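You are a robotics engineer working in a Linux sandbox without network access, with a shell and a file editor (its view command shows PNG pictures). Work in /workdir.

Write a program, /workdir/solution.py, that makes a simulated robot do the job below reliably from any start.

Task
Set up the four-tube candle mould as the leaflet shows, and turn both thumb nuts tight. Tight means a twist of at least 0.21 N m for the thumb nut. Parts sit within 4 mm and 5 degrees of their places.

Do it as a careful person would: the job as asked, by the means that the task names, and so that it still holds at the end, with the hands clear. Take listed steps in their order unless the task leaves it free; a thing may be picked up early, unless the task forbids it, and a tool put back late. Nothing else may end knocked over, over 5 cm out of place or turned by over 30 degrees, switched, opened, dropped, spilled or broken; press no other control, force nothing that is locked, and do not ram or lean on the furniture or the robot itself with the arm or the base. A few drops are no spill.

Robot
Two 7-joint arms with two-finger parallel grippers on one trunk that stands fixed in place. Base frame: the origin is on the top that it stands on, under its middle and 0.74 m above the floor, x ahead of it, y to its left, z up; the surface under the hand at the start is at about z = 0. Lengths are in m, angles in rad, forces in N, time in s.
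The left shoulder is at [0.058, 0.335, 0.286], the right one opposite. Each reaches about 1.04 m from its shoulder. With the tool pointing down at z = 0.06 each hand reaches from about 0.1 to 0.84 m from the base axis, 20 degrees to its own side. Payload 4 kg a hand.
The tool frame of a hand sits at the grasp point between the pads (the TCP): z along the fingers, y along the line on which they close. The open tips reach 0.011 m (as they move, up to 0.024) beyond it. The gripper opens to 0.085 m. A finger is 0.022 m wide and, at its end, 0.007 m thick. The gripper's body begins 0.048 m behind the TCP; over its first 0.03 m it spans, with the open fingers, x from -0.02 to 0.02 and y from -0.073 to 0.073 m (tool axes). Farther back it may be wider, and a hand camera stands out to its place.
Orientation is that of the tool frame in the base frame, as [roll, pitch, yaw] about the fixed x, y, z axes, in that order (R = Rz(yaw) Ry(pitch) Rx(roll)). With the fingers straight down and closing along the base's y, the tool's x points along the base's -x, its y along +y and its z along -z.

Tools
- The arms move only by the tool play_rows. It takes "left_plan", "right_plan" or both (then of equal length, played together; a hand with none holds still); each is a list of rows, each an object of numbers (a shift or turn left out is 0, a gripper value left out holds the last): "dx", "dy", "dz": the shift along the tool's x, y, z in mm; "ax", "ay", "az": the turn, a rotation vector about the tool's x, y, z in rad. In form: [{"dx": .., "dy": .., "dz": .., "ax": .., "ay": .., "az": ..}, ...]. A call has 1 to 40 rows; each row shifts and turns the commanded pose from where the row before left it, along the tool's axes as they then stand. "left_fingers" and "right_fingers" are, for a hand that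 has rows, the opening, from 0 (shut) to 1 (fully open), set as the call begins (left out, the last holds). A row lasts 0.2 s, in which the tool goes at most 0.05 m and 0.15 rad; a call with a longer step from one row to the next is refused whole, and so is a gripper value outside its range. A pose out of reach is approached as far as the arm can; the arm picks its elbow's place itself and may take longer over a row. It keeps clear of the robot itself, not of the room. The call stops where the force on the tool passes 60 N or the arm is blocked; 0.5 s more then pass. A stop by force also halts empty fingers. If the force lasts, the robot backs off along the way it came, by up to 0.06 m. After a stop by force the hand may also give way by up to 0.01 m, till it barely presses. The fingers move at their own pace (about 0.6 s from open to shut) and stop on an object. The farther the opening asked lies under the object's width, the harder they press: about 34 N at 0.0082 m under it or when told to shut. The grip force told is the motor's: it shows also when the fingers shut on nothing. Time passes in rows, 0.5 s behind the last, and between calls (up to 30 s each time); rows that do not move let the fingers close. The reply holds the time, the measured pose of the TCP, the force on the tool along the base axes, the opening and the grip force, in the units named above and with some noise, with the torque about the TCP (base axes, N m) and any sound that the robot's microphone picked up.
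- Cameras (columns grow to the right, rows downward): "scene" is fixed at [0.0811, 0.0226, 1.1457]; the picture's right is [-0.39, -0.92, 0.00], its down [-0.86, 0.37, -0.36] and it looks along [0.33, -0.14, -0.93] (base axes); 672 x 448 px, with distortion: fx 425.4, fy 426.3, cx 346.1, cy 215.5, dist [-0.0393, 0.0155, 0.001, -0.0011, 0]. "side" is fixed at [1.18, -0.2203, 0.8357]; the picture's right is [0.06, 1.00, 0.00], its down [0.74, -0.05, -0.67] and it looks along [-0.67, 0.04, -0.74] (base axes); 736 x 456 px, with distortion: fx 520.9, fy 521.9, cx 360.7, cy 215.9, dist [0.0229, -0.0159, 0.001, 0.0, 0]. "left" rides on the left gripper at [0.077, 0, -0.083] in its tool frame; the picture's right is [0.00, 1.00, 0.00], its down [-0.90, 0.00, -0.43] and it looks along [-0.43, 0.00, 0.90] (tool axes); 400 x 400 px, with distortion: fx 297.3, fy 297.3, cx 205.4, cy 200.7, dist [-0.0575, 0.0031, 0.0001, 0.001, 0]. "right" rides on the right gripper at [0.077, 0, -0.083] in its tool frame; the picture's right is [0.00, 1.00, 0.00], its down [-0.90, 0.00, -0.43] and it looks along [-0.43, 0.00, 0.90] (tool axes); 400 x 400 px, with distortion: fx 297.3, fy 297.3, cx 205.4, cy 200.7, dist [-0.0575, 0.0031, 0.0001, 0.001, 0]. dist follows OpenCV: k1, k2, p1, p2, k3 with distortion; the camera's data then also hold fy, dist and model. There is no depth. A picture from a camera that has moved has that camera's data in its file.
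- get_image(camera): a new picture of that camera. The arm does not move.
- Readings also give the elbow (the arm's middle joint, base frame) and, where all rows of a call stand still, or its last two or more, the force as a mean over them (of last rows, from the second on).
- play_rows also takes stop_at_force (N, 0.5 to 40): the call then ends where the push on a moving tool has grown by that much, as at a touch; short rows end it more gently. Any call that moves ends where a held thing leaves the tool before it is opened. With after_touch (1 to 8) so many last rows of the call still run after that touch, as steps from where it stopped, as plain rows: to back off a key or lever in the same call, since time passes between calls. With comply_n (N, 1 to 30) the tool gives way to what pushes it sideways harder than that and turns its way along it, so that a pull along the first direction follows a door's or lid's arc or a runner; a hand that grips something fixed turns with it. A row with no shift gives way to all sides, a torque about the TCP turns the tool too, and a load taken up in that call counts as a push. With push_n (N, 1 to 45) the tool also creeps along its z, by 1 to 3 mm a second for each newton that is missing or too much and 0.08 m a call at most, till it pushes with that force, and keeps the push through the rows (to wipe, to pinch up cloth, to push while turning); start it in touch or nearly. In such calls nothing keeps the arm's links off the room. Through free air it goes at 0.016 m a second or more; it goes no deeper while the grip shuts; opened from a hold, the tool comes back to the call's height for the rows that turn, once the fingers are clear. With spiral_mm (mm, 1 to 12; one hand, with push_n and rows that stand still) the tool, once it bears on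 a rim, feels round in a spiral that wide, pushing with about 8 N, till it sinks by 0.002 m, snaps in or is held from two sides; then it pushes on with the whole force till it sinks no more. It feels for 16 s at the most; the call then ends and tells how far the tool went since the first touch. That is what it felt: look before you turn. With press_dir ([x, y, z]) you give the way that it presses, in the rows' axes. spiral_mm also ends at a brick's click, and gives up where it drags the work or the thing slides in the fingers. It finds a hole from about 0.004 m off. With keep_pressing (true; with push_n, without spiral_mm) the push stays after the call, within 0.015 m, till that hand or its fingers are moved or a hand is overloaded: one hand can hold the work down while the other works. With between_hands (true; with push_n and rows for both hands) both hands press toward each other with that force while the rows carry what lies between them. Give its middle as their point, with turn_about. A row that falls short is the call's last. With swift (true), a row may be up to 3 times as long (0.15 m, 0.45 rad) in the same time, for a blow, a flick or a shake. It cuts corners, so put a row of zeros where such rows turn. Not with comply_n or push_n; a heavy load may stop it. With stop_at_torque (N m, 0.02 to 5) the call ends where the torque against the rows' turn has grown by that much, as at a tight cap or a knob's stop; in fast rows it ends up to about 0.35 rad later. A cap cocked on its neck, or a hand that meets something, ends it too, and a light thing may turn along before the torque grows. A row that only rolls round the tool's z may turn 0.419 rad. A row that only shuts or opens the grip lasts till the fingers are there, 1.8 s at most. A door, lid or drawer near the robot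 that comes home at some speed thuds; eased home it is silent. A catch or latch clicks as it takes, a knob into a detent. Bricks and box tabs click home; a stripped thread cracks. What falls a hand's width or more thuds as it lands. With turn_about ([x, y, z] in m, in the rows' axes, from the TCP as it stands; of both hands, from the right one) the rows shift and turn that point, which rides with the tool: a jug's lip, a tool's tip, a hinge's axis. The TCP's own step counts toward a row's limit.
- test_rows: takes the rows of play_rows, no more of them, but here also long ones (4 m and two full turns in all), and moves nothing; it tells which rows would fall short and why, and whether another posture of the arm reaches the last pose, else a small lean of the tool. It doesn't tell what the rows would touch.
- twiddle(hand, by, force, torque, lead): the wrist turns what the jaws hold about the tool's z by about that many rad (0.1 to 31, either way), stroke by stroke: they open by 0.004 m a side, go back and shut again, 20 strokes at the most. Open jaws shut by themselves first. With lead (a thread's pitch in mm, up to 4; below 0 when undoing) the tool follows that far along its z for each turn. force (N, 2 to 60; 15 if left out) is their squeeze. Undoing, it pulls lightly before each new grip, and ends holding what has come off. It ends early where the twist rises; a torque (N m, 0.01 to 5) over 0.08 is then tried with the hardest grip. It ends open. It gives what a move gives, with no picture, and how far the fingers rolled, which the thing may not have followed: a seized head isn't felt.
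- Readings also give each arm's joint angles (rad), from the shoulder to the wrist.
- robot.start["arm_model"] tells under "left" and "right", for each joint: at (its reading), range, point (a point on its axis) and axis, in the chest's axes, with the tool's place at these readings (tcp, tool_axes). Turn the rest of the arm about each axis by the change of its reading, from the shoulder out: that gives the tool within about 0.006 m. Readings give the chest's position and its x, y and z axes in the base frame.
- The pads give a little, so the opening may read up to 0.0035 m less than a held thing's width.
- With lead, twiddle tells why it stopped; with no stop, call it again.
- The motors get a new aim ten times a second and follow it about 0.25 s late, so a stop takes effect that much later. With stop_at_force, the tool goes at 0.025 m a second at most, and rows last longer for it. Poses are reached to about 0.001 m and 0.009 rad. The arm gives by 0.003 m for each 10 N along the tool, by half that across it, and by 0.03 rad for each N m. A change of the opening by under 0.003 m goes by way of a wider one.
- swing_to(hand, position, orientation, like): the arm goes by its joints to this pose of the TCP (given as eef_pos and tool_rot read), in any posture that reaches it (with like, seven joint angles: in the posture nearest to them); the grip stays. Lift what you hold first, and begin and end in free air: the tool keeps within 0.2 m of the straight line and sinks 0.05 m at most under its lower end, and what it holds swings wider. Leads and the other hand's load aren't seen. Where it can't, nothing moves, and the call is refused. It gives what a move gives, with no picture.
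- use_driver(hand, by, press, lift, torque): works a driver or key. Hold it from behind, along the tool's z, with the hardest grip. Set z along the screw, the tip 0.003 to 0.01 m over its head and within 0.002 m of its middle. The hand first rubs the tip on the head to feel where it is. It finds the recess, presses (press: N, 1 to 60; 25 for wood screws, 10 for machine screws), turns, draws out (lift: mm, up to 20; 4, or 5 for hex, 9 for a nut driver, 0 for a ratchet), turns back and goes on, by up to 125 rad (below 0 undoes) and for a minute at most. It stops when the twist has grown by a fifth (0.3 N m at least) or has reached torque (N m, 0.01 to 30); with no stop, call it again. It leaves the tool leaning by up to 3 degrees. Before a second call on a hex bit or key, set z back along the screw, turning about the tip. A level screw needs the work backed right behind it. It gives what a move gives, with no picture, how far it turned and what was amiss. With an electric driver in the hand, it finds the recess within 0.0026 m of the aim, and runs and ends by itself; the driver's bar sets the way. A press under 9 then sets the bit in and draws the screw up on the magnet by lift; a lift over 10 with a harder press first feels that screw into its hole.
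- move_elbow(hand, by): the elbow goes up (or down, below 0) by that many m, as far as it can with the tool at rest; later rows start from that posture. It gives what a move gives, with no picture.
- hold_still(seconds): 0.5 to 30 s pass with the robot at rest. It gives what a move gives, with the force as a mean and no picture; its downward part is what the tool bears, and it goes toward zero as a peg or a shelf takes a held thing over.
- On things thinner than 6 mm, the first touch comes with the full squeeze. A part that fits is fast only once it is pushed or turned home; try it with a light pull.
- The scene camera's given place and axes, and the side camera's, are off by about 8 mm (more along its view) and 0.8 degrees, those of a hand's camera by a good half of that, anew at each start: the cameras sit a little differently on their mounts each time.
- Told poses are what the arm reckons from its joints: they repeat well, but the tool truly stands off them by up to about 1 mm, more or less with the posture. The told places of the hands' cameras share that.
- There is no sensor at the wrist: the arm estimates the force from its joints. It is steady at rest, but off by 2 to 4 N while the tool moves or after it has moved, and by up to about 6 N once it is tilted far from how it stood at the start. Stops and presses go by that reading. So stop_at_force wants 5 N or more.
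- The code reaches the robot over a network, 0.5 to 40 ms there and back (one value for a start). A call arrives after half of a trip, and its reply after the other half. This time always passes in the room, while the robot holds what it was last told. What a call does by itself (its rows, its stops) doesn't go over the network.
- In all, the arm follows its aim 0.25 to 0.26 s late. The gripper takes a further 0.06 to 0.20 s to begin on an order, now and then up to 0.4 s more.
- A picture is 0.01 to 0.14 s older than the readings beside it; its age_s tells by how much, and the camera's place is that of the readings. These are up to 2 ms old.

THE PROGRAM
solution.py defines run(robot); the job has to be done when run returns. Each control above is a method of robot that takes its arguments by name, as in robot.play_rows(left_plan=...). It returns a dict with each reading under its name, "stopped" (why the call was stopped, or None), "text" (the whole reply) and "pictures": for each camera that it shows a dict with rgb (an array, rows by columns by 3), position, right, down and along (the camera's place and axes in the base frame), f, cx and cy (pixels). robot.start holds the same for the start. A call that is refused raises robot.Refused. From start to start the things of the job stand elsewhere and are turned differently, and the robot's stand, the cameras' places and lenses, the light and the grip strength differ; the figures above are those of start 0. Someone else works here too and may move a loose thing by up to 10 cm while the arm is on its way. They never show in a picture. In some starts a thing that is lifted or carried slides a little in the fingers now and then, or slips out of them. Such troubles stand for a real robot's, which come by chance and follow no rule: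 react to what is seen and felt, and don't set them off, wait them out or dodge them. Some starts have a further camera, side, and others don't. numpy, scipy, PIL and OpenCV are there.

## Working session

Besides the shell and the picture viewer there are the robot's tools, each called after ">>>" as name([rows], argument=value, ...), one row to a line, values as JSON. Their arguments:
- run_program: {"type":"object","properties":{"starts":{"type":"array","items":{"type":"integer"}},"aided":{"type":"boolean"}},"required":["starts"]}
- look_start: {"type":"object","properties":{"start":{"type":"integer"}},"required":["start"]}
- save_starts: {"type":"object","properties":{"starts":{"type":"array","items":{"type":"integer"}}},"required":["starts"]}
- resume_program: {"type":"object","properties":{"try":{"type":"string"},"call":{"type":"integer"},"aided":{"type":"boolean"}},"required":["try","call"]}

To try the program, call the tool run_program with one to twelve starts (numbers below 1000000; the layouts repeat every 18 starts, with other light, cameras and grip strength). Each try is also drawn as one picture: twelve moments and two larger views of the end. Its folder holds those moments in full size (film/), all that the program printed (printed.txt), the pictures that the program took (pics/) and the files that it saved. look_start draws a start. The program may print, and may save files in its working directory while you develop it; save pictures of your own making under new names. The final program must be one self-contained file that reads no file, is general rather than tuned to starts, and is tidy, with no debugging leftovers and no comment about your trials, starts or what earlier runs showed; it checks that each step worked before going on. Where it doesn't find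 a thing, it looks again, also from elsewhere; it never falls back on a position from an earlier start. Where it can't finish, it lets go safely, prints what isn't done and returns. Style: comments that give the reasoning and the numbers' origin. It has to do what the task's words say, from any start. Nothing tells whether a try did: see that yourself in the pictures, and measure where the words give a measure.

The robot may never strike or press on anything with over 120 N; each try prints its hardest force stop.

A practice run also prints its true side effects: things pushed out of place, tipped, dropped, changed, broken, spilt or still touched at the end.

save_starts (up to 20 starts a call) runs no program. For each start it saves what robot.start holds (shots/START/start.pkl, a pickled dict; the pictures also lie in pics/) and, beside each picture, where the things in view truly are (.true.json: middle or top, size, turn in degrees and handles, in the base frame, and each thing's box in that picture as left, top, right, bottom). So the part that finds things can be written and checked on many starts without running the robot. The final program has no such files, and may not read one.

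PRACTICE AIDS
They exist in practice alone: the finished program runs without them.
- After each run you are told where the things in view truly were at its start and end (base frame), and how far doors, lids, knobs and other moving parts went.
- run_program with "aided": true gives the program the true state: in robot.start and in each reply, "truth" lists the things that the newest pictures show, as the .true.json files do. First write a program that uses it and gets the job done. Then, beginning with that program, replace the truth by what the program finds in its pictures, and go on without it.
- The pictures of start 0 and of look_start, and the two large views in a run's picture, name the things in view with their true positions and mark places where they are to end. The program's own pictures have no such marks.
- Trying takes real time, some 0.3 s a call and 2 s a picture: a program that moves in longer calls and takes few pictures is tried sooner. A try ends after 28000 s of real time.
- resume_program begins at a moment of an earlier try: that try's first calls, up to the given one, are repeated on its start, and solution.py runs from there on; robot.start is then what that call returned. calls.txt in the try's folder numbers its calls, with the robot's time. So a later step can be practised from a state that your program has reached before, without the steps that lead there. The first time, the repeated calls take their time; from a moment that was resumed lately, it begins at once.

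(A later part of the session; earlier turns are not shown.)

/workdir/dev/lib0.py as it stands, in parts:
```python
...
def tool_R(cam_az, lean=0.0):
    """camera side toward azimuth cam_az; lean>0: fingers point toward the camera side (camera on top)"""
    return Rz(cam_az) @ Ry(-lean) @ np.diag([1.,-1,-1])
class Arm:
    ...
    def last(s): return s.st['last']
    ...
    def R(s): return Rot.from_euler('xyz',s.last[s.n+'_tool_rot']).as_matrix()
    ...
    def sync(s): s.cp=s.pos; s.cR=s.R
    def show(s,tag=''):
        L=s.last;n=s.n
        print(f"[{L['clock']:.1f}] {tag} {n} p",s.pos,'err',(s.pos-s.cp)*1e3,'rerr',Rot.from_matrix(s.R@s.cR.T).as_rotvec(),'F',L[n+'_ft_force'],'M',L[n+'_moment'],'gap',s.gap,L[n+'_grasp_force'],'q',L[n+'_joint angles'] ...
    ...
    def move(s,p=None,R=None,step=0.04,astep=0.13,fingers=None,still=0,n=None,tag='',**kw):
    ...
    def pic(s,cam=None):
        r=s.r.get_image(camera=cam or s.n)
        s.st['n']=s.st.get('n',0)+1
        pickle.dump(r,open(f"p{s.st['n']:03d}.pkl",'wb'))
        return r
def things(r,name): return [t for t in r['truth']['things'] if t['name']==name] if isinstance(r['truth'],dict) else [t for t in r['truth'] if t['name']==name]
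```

View /workdir/dev/a.png

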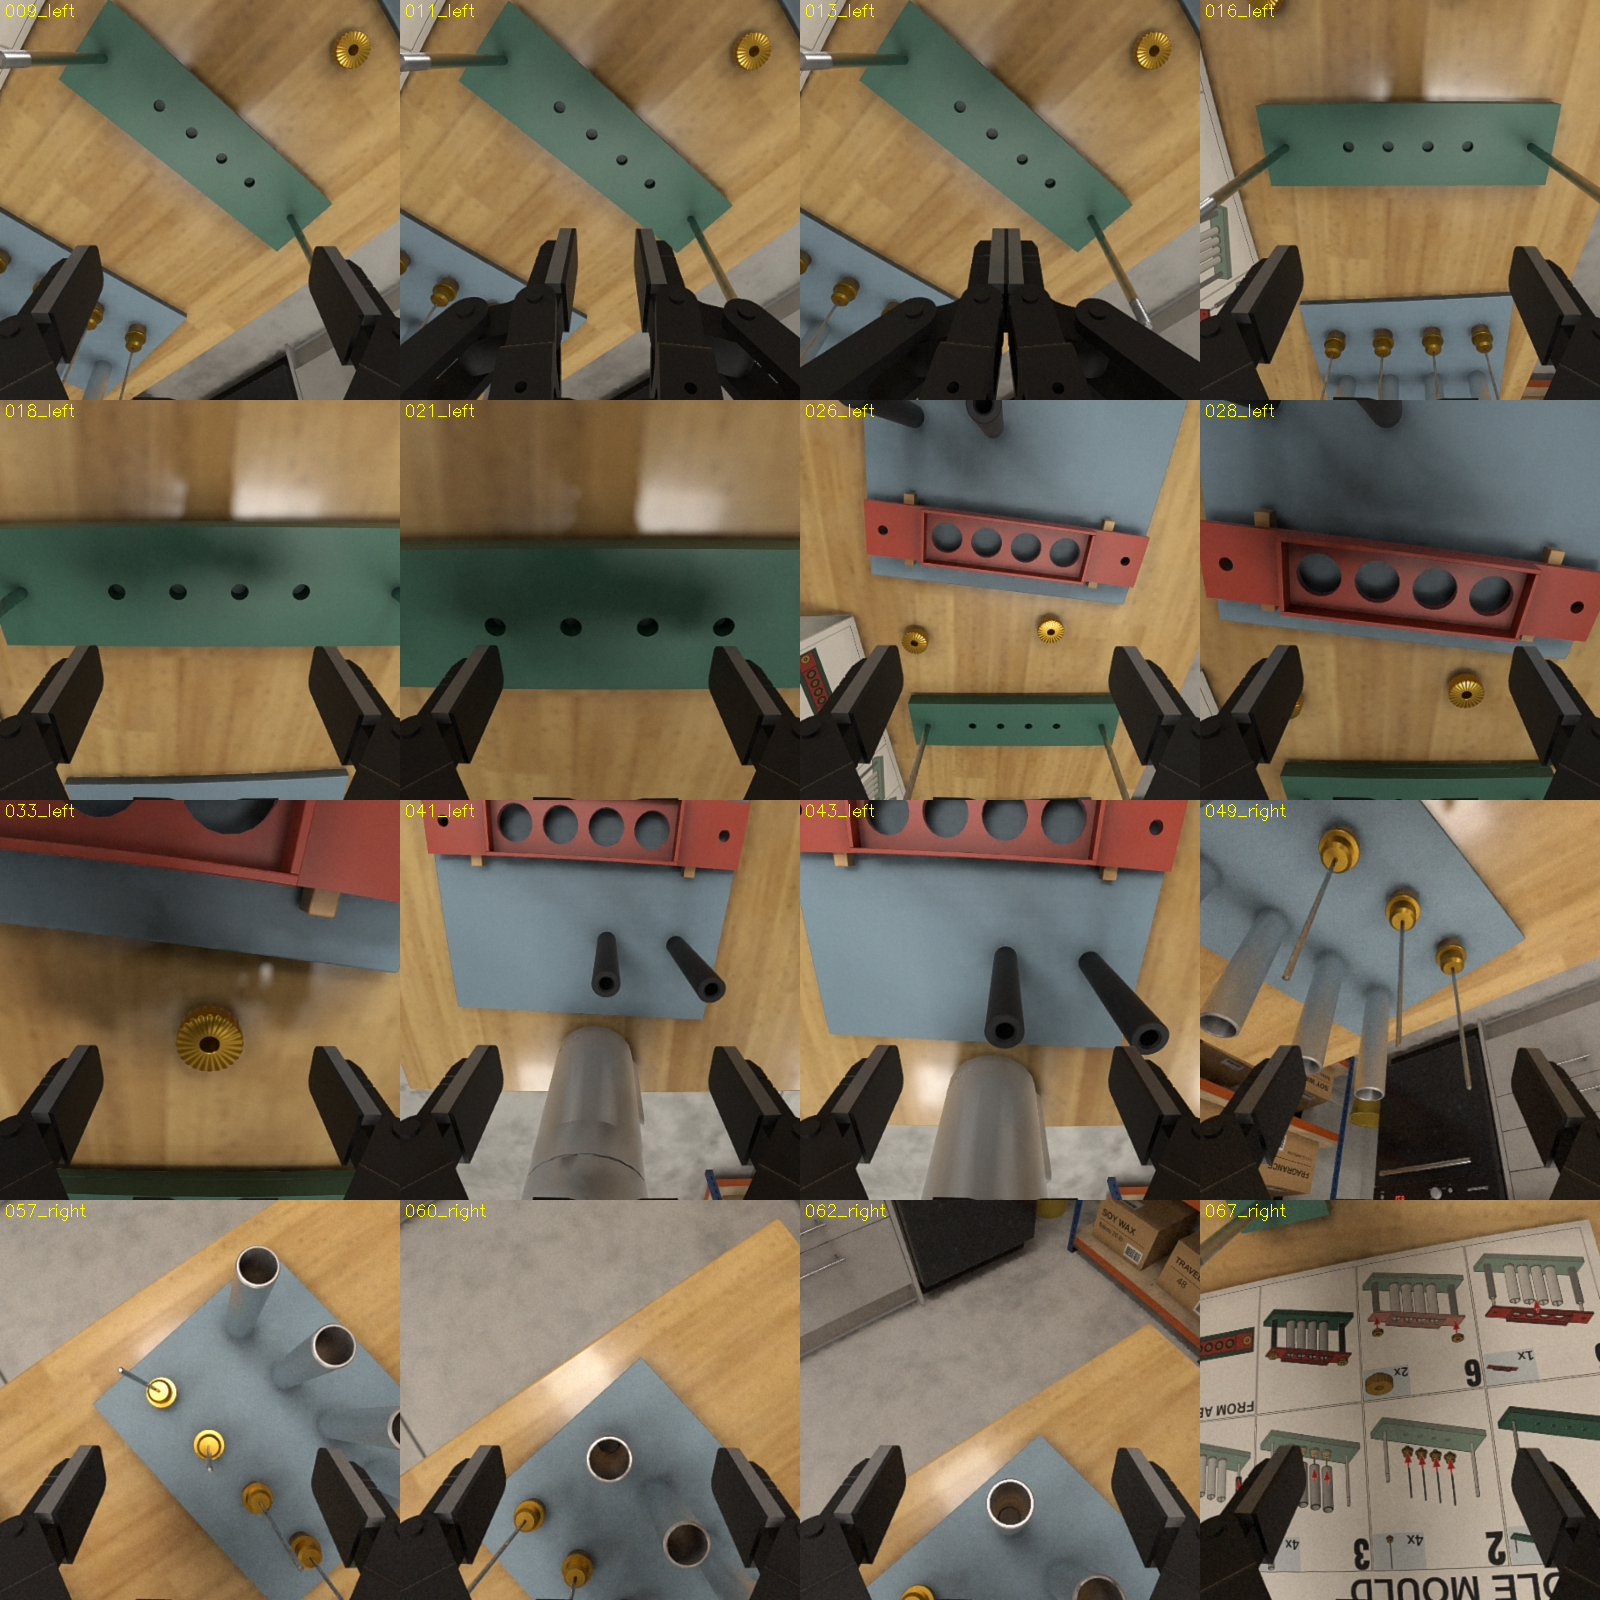

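View /workdir/dev/b.png

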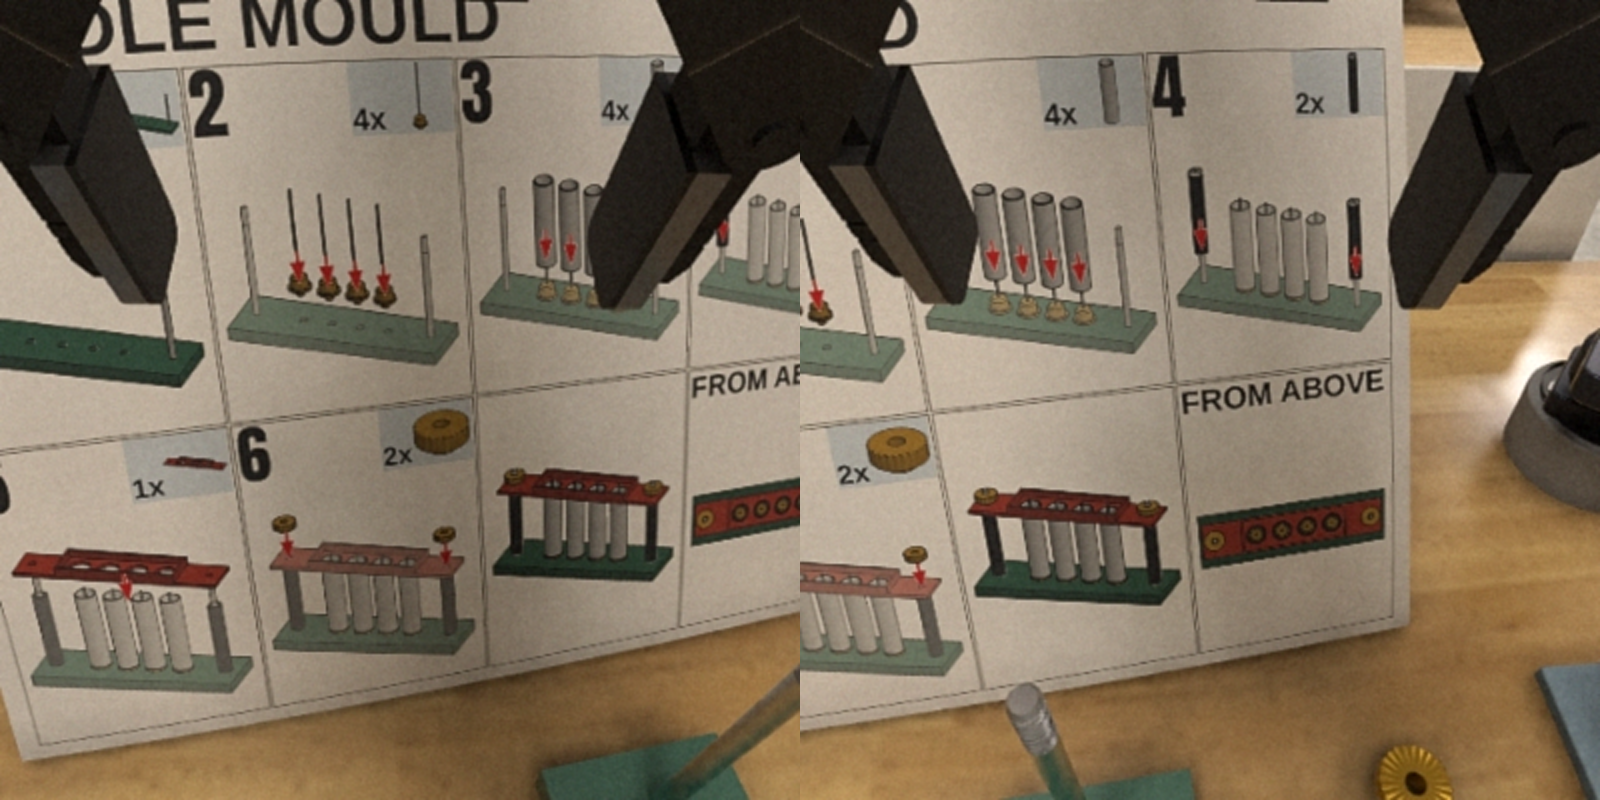

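```bash
cd /workdir; cat > dev/t1.py <<'E'
import pickle,numpy as np,cv2
from scipy.spatial.transform import Rotation as Rot
np.set_printoptions(precision=4,suppress=True,linewidth=200)
ims=[]
for s in range(18):
    d=pickle.load(open(f'shots/{s}/start.pkl','rb'))
    o=[]
    for h in('left','right'):
        p=d['pictures'][h];R=Rot.from_euler('xyz',d[h+'_tool_rot']).as_matrix()
        o+=[R.T@(p['position']-d[h+'_eef_pos']),R.T@p['along'],p['cx'],p['cy'],p['f'],p['dist'][0]]
        if s<12: ims.append(p['rgb'][220:340,:,::-1])
    print(s,*o)
cv2.imwrite('dev/a.png',np.vstack([np.hstack(ims[i:i+4]) for i in range(0,24,4)]))
E
python3 dev/t1.py; for f in runs/003_start6/pics/0{02,09,11,13,16,18,21,26,28,33,41,43}_left.json; do cut -c1-140 $f; echo; done | grep .
```

```text
0 [ 0.076   0.     -0.0826] [-0.4305  0.0007  0.9026] 205.4 200.7 297.3 -0.0575 [ 0.0772  0.0001 -0.0825] [-0.4302  0.0008  0.9027] 205.4 200.7 297.3 -0.0575
1 [ 0.0773  0.0007 -0.0829] [-0.4296 -0.0006  0.903 ] 205.4 200.7 297.3 -0.0575 [ 0.077   0.0003 -0.0829] [-0.4282  0.0001  0.9037] 205.4 200.7 297.3 -0.0575
2 [ 0.0764 -0.0005 -0.0827] [-0.4285 -0.0012  0.9036] 205.4 200.7 297.3 -0.0575 [ 0.077  -0.0003 -0.0827] [-0.4295 -0.0005  0.9031] 205.4 200.7 297.3 -0.0575
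3 [ 0.0777  0.0006 -0.0825] [-0.431  -0.0011  0.9023] 205.4 200.7 297.3 -0.0575 [ 0.0767  0.0001 -0.0829] [-0.43    0.0012  0.9029] 205.4 200.7 297.3 -0.0575
4 [ 0.0774 -0.0009 -0.083 ] [-0.4305  0.001   0.9026] 205.4 200.7 297.3 -0.0575 [ 0.0768 -0.0003 -0.0827] [-0.4292  0.001   0.9033] 205.4 200.7 297.3 -0.0575
5 [ 0.077  -0.0006 -0.0829] [-0.428   0.0008  0.9038] 205.4 200.7 297.3 -0.0575 [ 0.0767  0.     -0.0828] [-0.4284  0.0009  0.9036] 205.4 200.7 297.3 -0.0575
6 [ 0.077   0.0006 -0.0827] [-0.4305 -0.0014  0.9026] 205.4 200.7 297.3 -0.0575 [ 0.0766 -0.0002 -0.0831] [-0.4302 -0.0002  0.9028] 205.4 200.7 297.3 -0.0575
7 [ 0.0768 -0.0007 -0.0825] [-0.4298  0.0015  0.9029] 205.4 200.7 297.3 -0.0575 [ 0.0768 -0.0001 -0.0828] [-0.4291  0.0004  0.9033] 205.4 200.7 297.3 -0.0575
8 [ 0.0775  0.0005 -0.0827] [-0.4324  0.0002  0.9017] 205.4 200.7 297.3 -0.0575 [ 0.0769  0.0001 -0.0827] [-0.4311  0.0008  0.9024] 205.4 200.7 297.3 -0.0575
9 [ 0.0761 -0.0004 -0.0825] [-0.4298 -0.0008  0.9029] 205.4 200.7 297.3 -0.0575 [ 0.0768 -0.0001 -0.0827] [-0.4306 -0.0014  0.9025] 205.4 200.7 297.3 -0.0575
10 [ 0.0775  0.0001 -0.0829] [-0.4315 -0.0014  0.9021] 205.4 200.7 297.3 -0.0575 [ 0.0775  0.0002 -0.0825] [-0.4311 -0.0017  0.9023] 205.4 200.7 297.3 -0.0575
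11 [ 0.0775  0.0002 -0.0828] [-0.4313 -0.0004  0.9022] 205.4 200.7 297.3 -0.0575 [ 0.0767  0.0003 -0.0831] [-0.4297 -0.0003  0.903 ] 205.4 200.7 297.3 -0.0575
12 [ 0.0771 -0.0007 -0.0826] [-0.4312  0.0008  0.9023] 205.4 200.7 297.3 -0.0575 [ 0.0763 -0.0002 -0.0814] [-0.4308  0.002   0.9025] 205.4 200.7 297.3 -0.0575
13 [ 0.077   0.0004 -0.0827] [-0.43    0.0001  0.9028] 205.4 200.7 297.3 -0.0575 [ 0.077   0.     -0.0826] [-0.4297  0.0003  0.9029] 205.4 200.7 297.3 -0.0575
14 [ 0.0761 -0.0001 -0.0824] [-0.4302  0.0007  0.9027] 205.4 200.7 297.3 -0.0575 [ 0.0767 -0.0001 -0.0827] [-0.4302  0.0013  0.9028] 205.4 200.7 297.3 -0.0575
15 [ 0.0776  0.0005 -0.0827] [-0.4297  0.0015  0.903 ] 205.4 200.7 297.3 -0.0575 [ 0.0767  0.0001 -0.0828] [-0.4296  0.001   0.903 ] 205.4 200.7 297.3 -0.0575
16 [ 0.0771 -0.0006 -0.0828] [-0.4292 -0.0008  0.9032] 205.4 200.7 297.3 -0.0575 [ 0.077  -0.0001 -0.0827] [-0.4303 -0.0004  0.9027] 205.4 200.7 297.3 -0.0575
17 [ 0.0777  0.0007 -0.0826] [-0.4312  0.0011  0.9023] 205.4 200.7 297.3 -0.0575 [ 0.0768  0.0001 -0.0824] [-0.4304  0.0027  0.9026] 205.4 200.7 297.3 -0.0575
{"position": [0.3544, 0.1619, 0.4085], "right": [-0.0005, 1.0, -0.0008], "down": [0.9024, 0.0008, 0.4308], "along": [0.4308, -0.0005, -0.902
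{"position": [0.3618, 0.001, 0.2934], "right": [-0.0009, 1.0, -0.0007], "down": [0.9026, 0.0011, 0.4304], "along": [0.4304, -0.0002, -0.9026
{"position": [0.3607, 0.0006, 0.2923], "right": [-0.0007, 1.0, -0.0006], "down": [0.9025, 0.001, 0.4305], "along": [0.4305, -0.0002, -0.9025
{"position": [0.3611, 0.0003, 0.2931], "right": [-0.0007, 1.0, -0.0005], "down": [0.9026, 0.0009, 0.4305], "along": [0.4305, -0.0001, -0.902
{"position": [0.3797, 0.0503, 0.2934], "right": [0.657, 0.7539, 0.0017], "down": [0.6809, -0.5944, 0.4277], "along": [0.3236, -0.2799, -0.90
{"position": [0.3805, 0.0501, 0.1828], "right": [0.6552, 0.7555, -0.0012], "down": [0.6827, -0.5914, 0.4293], "along": [0.3236, -0.2821, -0.
{"position": [0.3795, 0.0509, 0.1427], "right": [0.6555, 0.7552, -0.0013], "down": [0.6826, -0.5917, 0.4288], "along": [0.3231, -0.282, -0.9
{"position": [0.1825, 0.2071, 0.3028], "right": [0.6545, 0.7561, -0.0005], "down": [0.6824, -0.5904, 0.4311], "along": [0.3257, -0.2824, -0.
{"position": [0.1833, 0.2069, 0.2034], "right": [0.6555, 0.7552, -0.0028], "down": [0.6836, -0.5919, 0.4271], "along": [0.3208, -0.2819, -0.
{"position": [0.2941, 0.1769, 0.1229], "right": [0.6554, 0.7552, -0.0021], "down": [0.683, -0.5915, 0.4286], "along": [0.3224, -0.2824, -0.9
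{"position": [0.2086, 0.1604, 0.3025], "right": [-0.7094, -0.7048, -0.0021], "down": [-0.638, 0.6409, 0.4269], "along": [-0.2995, 0.3042, -0
{"position": [0.2089, 0.1601, 0.2422], "right": [-0.7095, -0.7047, 0.0], "down": [-0.6355, 0.6397, 0.4323], "along": [-0.3048, 0.3066, -0.90
```

View /workdir/dev/a.png

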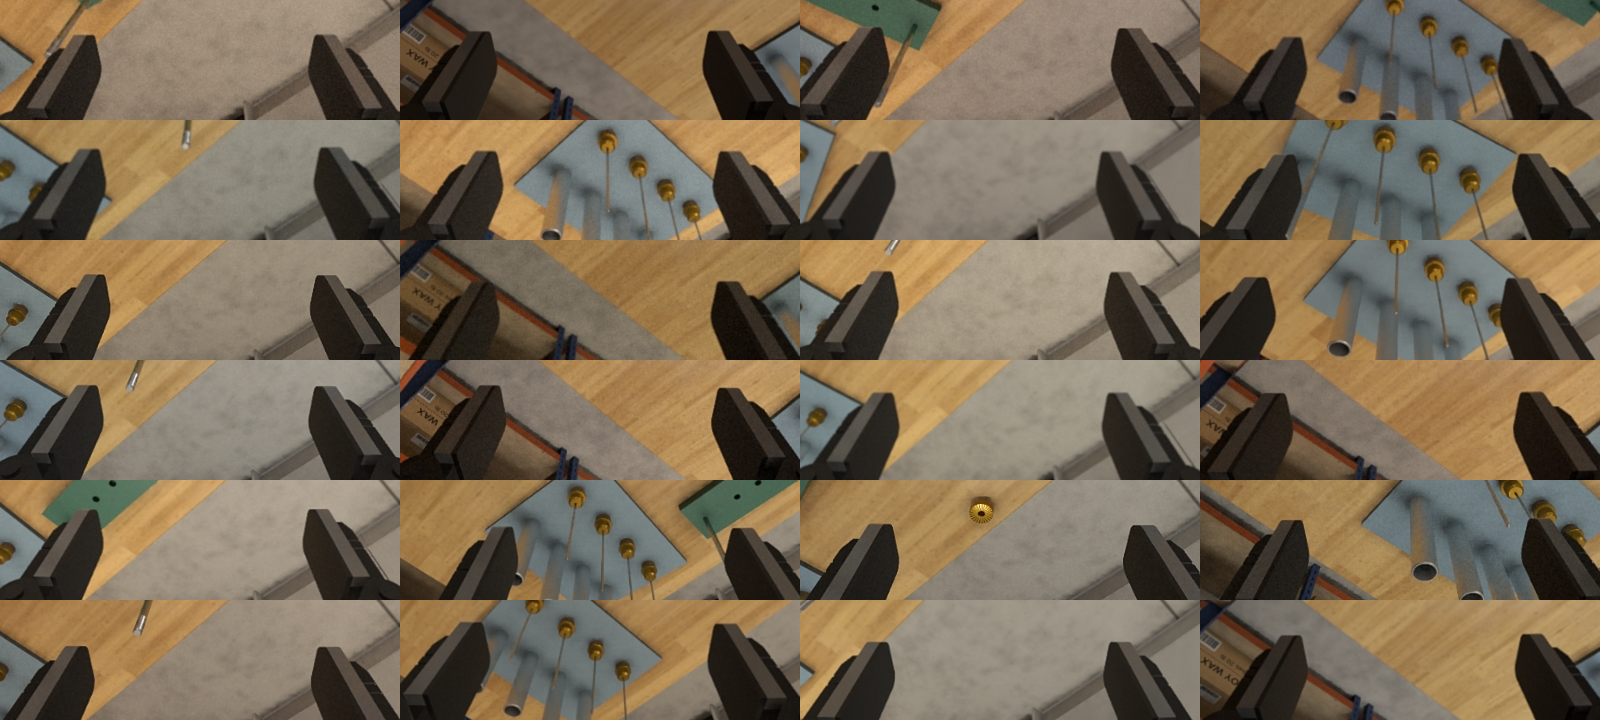

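```bash
cd /workdir; cat > dev/vis0.py <<'E'
import numpy as np, cv2, json, pickle
from scipy.spatial.transform import Rotation as Rot
from scipy.optimize import least_squares
from scipy.ndimage import map_coordinates
np.set_printoptions(precision=4,suppress=True,linewidth=200)
def loadpic(f):
    d=json.load(open(f[:-4]+'.json')); d['rgb']=cv2.imread(f)[...,::-1].copy(); return d
class View:
    def __init__(s,pic,mount=np.zeros(6)):
        s.rgb=pic['rgb']; s.f=np.array([pic['f'],pic.get('fy',pic['f'])]); s.c=np.array([pic['cx'],pic['cy']]); s.dist=np.array(pic.get('dist',np.zeros(5)),float)
        s.p0=np.array(pic['position'],float); s.R0=Rot.from_matrix(np.array([pic['right'],pic['down'],pic['along']]).T).as_matrix()
        s.mount(mount)
    def mount(s,m):
        s.p=s.p0+s.R0@m[:3]; s.R=s.R0@Rot.from_rotvec(m[3:]).as_matrix(); return s
    def project(s,P):
        q=(np.asarray(P,float)-s.p)@s.R; x=q[...,0]/q[...,2];y=q[...,1]/q[...,2]
        k1,k2,p1,p2,k3=s.dist; r=x*x+y*y; g=1+r*(k1+r*(k2+r*k3))
        return np.stack([x*g+2*p1*x*y+p2*(r+2*x*x),y*g+p1*(r+2*y*y)+2*p2*x*y],-1)*s.f+s.c
    def ray(s,uv):
        uv=np.asarray(uv,float)
        K=np.array([[s.f[0],0,s.c[0]],[0,s.f[1],s.c[1]],[0,0,1]])
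        n=cv2.undistortPoints(uv.reshape(-1,1,2),K,s.dist).reshape(uv.shape)
        return np.concatenate([n,np.ones(n.shape[:-1]+(1,))],-1)@s.R.T
    def on(s,uv,z):
        d=s.ray(uv); return s.p+d*((z-s.p[2])/d[...,2:])
def edges(img,uv,n,w,sign=0):
    t=np.arange(-w-1,w+1.01,0.25); P=uv[:,None]+n[:,None]*t[None,:,None]
    S=cv2.remap(img.astype(np.float32),P[...,0].astype(np.float32),P[...,1].astype(np.float32),cv2.INTER_CUBIC,borderMode=cv2.BORDER_REPLICATE)
    D=S[:,8:]-S[:,:-8]; t=t[4:-4]
    G=np.linalg.norm(D,axis=2) if D.ndim==3 else (D*sign if sign else abs(D))
    k=np.clip(G.argmax(1),2,len(t)-3); i=np.arange(len(k))
    a,b,c=G[i,k-2],G[i,k],G[i,k+2]
    off=t[k]+np.clip(0.25*(a-c)/np.minimum(a-2*b+c,-1e-6),-.5,.5)
    return uv+n*off[:,None],b
def circ(c,r,n=24):
    a=np.arange(n)*2*np.pi/n; d=np.stack([np.cos(a),np.sin(a),0*a],1)
    return np.array(c)+r*d, np.stack([-np.sin(a),np.cos(a),0*a],1)
def line(a,b,n):
    a=np.array(a,float);b=np.array(b,float);t=(np.arange(n)+.5)/n
    return a+(b-a)*t[:,None],np.tile((b-a)/np.linalg.norm(b-a),(n,1))
def cat(L): return np.vstack([l[0] for l in L]),np.vstack([l[1] for l in L])
def normals(v,P,T):
    u=v.project(P); t=v.project(P+T*1e-4)-u; t/=np.linalg.norm(t,axis=1)[:,None]+1e-12
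    return u,np.stack([-t[:,1],t[:,0]],1)
def draw(v,pts,sc=3,cols=((0,255,255),(0,0,255),(255,0,0))):
    im=cv2.resize(v.rgb[...,::-1],None,fx=sc,fy=sc,interpolation=cv2.INTER_CUBIC)
    for U,c in zip(pts,cols):
        for u in U:
            if np.all(np.abs(u)<2000): cv2.circle(im,tuple(np.round((u+.5)*sc-.5).astype(int).tolist()),1,c,-1)
    return im
E
cat > dev/t2.py <<'E'
from vis0 import *
D='../runs/003_start6/pics/'
V=[View(loadpic(D+f'{k:03d}_left.png')) for k in (9,16,18,21,26,28,41,43)]
def Rz(a): return Rot.from_rotvec([0,0,a]).as_matrix()
names='bx by byaw bz pitch hr px py pyaw pz ppitch pr stud sr'.split()
x=np.r_[np.zeros(6),0.438,0,np.radians(49),0.02,0.038,0.005,0.241,0.156,np.radians(42),0.027,0.038,0.015,0.118,0.005,np.zeros(6*len(V))]
def model(x,i):
    bx,by,byaw,bz,pitch,hr,px,py,pyaw,pz,pp,pr,st,sr=x[6:20]
    L=[]
    if i<5:
        P,T=cat([circ([k*pitch,0,bz],hr) for k in(-1.5,-.5,.5,1.5)]+[line([-.09,-.04,bz],[.09,-.04,bz],30)]+([line([.14,.0,bz],[.14,.04,bz],10),line([-.14,.0,bz],[-.14,.04,bz],10)] if i<2 else []))
        L.append((P@Rz(byaw).T+[bx,by,0],T@Rz(byaw).T))
    if i>=4:
        P,T=cat([circ([k*pp,0,pz],pr,40) for k in(-1.5,-.5,.5,1.5)]+[circ([k*st,0,pz],sr) for k in(-1,1)]+[line([k*.135,-.026,pz],[k*.135,.026,pz],10) for k in(-1,1)])
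        L.append((P@Rz(pyaw).T+[px,py,0],T@Rz(pyaw).T))
    return cat(L)
def view(x,i): return V[i].mount(x[:6]+x[20+6*i:26+6*i])
for w in (7,5,4,3,2,2,1.5):
    obs=[]
    for i in range(len(V)):
        v=view(x,i);P,T=model(x,i);u,n=normals(v,P,T);e,g=edges(np.sqrt(v.rgb*255.),u,n,w)
        ok=(g>12)&(u.min(1)>4)&(u.max(1)<395)&~((u[:,1]>240)&(abs(u[:,0]-205)>95))
        obs.append((e,n,ok))
    def res(x):
        return np.concatenate([((view(x,i).project(model(x,i)[0])-e)*n).sum(1)[ok] for i,(e,n,ok) in enumerate(obs)]+[x[:3]/0.004*.3,x[3:6]/0.008*.3,(x[20:].reshape(-1,6)/np.array([.0003]*3+[.0005]*3)*.5).ravel()])
    r=least_squares(res,x,loss='soft_l1',f_scale=0.4,x_scale=1e-3);x=r.x
    print(w,np.median(abs(r.fun)),x[:6]*1e3)
print(dict(zip(names,np.round(x[6:20],4).tolist())));print(x[20:].reshape(-1,6)*1e3)
ims=[draw(view(x,i),[view(x,i).project(model(x,i)[0]),obs[i][0][obs[i][2]]],2) for i in (1,3,5,6)]
cv2.imwrite('a.png',np.vstack([np.hstack(ims[:2]),np.hstack(ims[2:])]))
np.save('m6.npy',x[:20])
E
cd dev; python3 t2.py
```

```text
7 0.4636461320043832 [  1.8767  -3.3523  -0.459  -25.8428  -7.1997  -6.6034]
5 0.30557952664832433 [  1.3051  -3.7244  -1.5072 -26.4173  -3.4892 -11.6925]
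4 0.3158452250496162 [  1.5666  -7.9412  -1.7585 -43.8019  -3.5026 -14.2546]
3 0.23635640968774996 [  1.1898  -6.1615  -1.7354 -37.0077  -1.5871 -15.4459]
2 0.21257528824357497 [  1.0511  -5.0685  -1.9671 -33.283   -1.2025 -15.1037]
2 0.21367493958675088 [  1.0057  -4.9311  -1.9343 -32.5666  -1.1816 -14.5378]
1.5 0.1999320175712283 [  0.9549  -4.2077  -1.9318 -29.5328  -1.822  -12.0482]
{'bx': 0.4416, 'by': -0.0009, 'byaw': 0.8723, 'bz': 0.0158, 'pitch': 0.0411, 'hr': -0.0, 'px': 0.2407, 'py': 0.1571, 'pyaw': 0.7363, 'pz': 0.0239, 'ppitch': 0.038, 'pr': 0.0146, 'stud': 0.118, 'sr': 0.0045}
[[ -0.4783  -2.5342   0.1108   0.0893  -0.2069   0.0832]
 [ -0.2973  -0.0603   0.9673  -0.1843  -0.1222   0.0631]
 [  2.9143   0.6298 -12.8355  -0.1938   0.1441  -0.2318]
 [  0.737   -0.6264  -8.2989  -0.365    0.0194  -2.9682]
 [  0.086   -0.2141   1.5017   5.6603   0.1278   0.807 ]
 [ -0.1371   0.3283   2.5886   0.1065  -0.1975  -0.2723]
 [ -0.0585   0.0203  -1.3712   0.1015   0.1889   0.0477]
 [  0.031    1.3517  -0.1059  -0.0925   0.0277   0.345 ]]
```

View /workdir/dev/a.png

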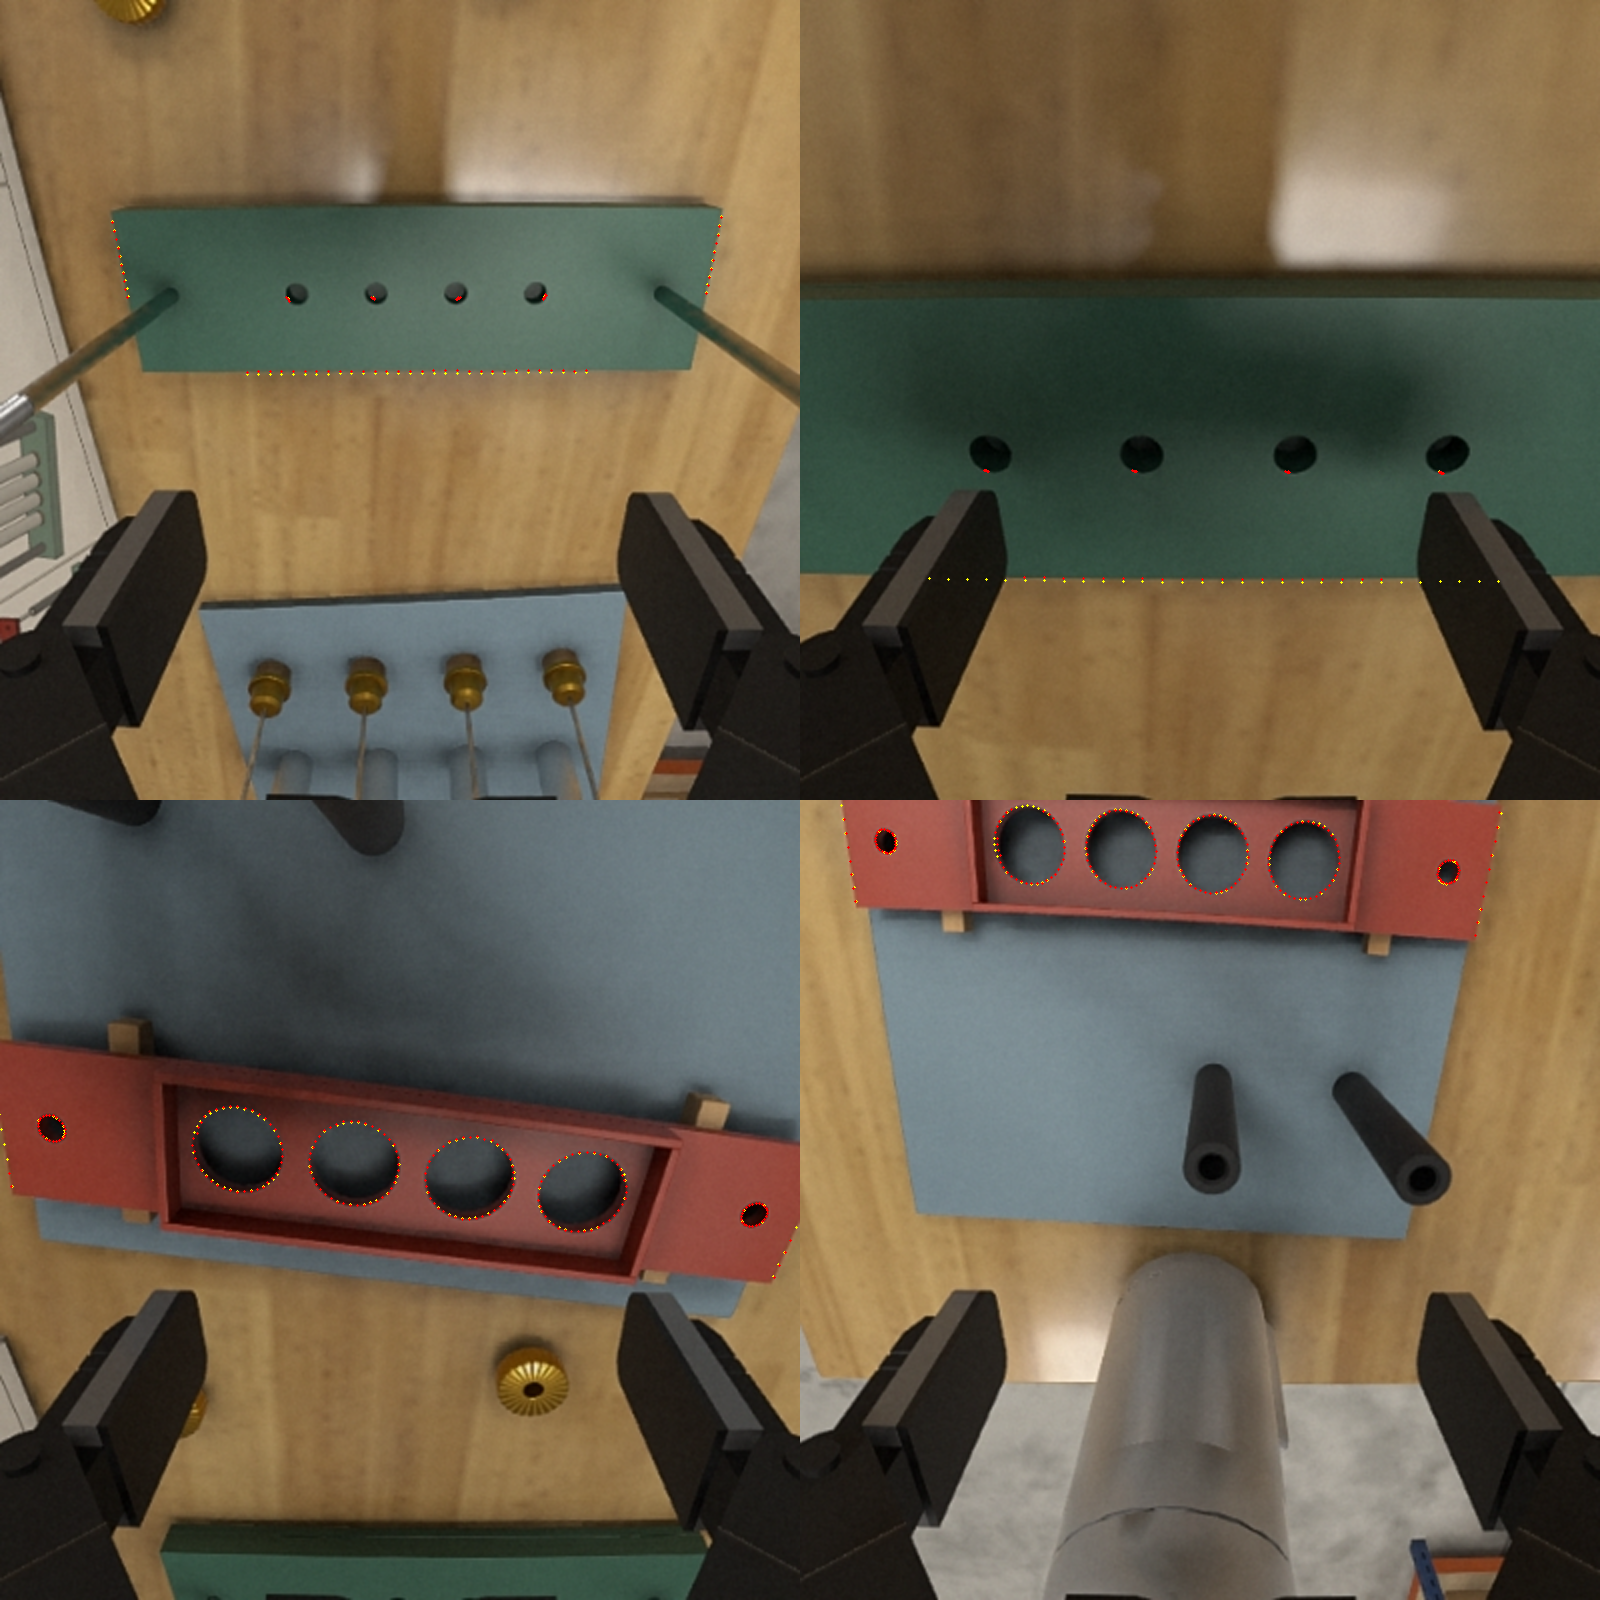

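```bash
cd /workdir; cat >> dev/lib0.py <<'E'
def wrap(a): return (a+np.pi)%(2*np.pi)-np.pi
SH={'left':np.array([.06,.33,.286]),'right':np.array([.06,-.33,.286])}
def bearing(a,p): d=np.asarray(p)[:2]-SH[a.n][:2]; return np.arctan2(d[1],d[0])
def azlean(R):
    y=R[:,1]; az=np.arctan2(y[0],-y[1]); z=Rz(-az)@R[:,2]; return az,np.arctan2(z[0],-z[2])
def go(a,p,az,lean=0.,fingers=None,still=1,tag='go'):
    p=np.array(p,float); az0,l0=azlean(a.cR); b0,b1=bearing(a,a.cp),bearing(a,p)
    r0,r1=[np.linalg.norm((q-SH[a.n])[:2]) for q in (a.cp,p)]
    az0=b0+wrap(az0-b0); az1=b1+wrap(az-b1)
    n=int(np.ceil(max(np.linalg.norm([r1-r0,max(r0,r1)*(b1-b0),p[2]-a.cp[2]])/.045,np.hypot(az1-az0,lean-l0)/.13,1)))
    rows=[]
    for i in range(1,n+1):
        t=i/n;b=b0+(b1-b0)*t;r=r0+(r1-r0)*t
        q=np.array([SH[a.n][0]+r*np.cos(b),SH[a.n][1]+r*np.sin(b),0]); 
        if i==1: z0=a.cp[2]
        q[2]=z0+(p[2]-z0)*t; R=tool_R(az0+(az1-az0)*t,l0+(lean-l0)*t)
        rows+=a.rows(q,R,n=1); a.cp=q;a.cR=R
    rows+=[{'dz':0.}]*still
    kw={} if fingers is None else {a.n+'_fingers':fingers}
    for i in range(0,len(rows),40): a.st['last']=a.r.play_rows(**{a.n+'_plan':rows[i:i+40]},**kw)
    a.show(tag)
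    if a.last['stopped']: a.sync()
def unwind(a):
    m=a.r.start['arm_model'][a.n]; sg=np.sign(np.dot(m['axis'][6],m['tool_axes'][2]))
    a.move([*a.cp[:2],0.36]); t=-sg*a.last[a.n+'_joint angles'][6]
    a.move(R=a.cR@Rz(t),astep=0.3)
def pic(s,cam=None,tag=''):
    r=s.r.get_image(camera=cam or s.n)
    s.st['n']=s.st.get('n',0)+1
    pickle.dump(dict(pic=r['pictures'][cam or s.n],last={k:v for k,v in s.last.items() if k!='pictures'},hand=s.n,truth=r.get('truth'),tag=tag),open(f"p{s.st['n']:03d}_{cam or s.n}_{tag}.pkl",'wb'))
    return r
Arm.pic=pic
E
cat dev/lib0.py > solution.py; cat >> solution.py <<'E'
def run(robot):
    st={'last':robot.start}
    L=Arm(robot,'left',st);R=Arm(robot,'right',st)
    b=things(robot.start,'mould base')[0]; c=np.array(b['centre']); yaw=np.radians(b['yaw'])
    unwind(L);unwind(R)
    park={'left':[0.32,0.58,0.36],'right':[0.45,-0.6,0.36]}
    for a in(L,R): go(a,park[a.n],bearing(a,park[a.n]))
    L.pic('scene')
    for a in (L,R):
        b=bearing(a,c)
        for da,lean,z in [(0,0.3,.22),(0.8,0.3,.22),(1.6,0.3,.22),(2.4,0,.22),(1.6,0,.21),(0,-0.1,.21),(0,0.6,.22),(0,0.3,.32),(-.8,.3,.22),(-1.6,.3,.22),(-2.4,0,.22),(-1.6,0,.21)]:
            Rt=tool_R(b+da,lean); cam=Rt@[.077,0,-.083]; d=Rt@[-.25,0,.97]
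            p=np.array([c[0],c[1],0])-cam-d*((z+cam[2]-.02)/-d[2]); p[2]=z
            go(a,p,b+da,lean); a.pic(tag='cal')
        for f in (0.6,0.3,0.1,0):
            a.move(fingers=f); a.pic(tag='fing')
        go(a,park[a.n],bearing(a,park[a.n]),fingers=1)
E
```

```text
(no output)
```

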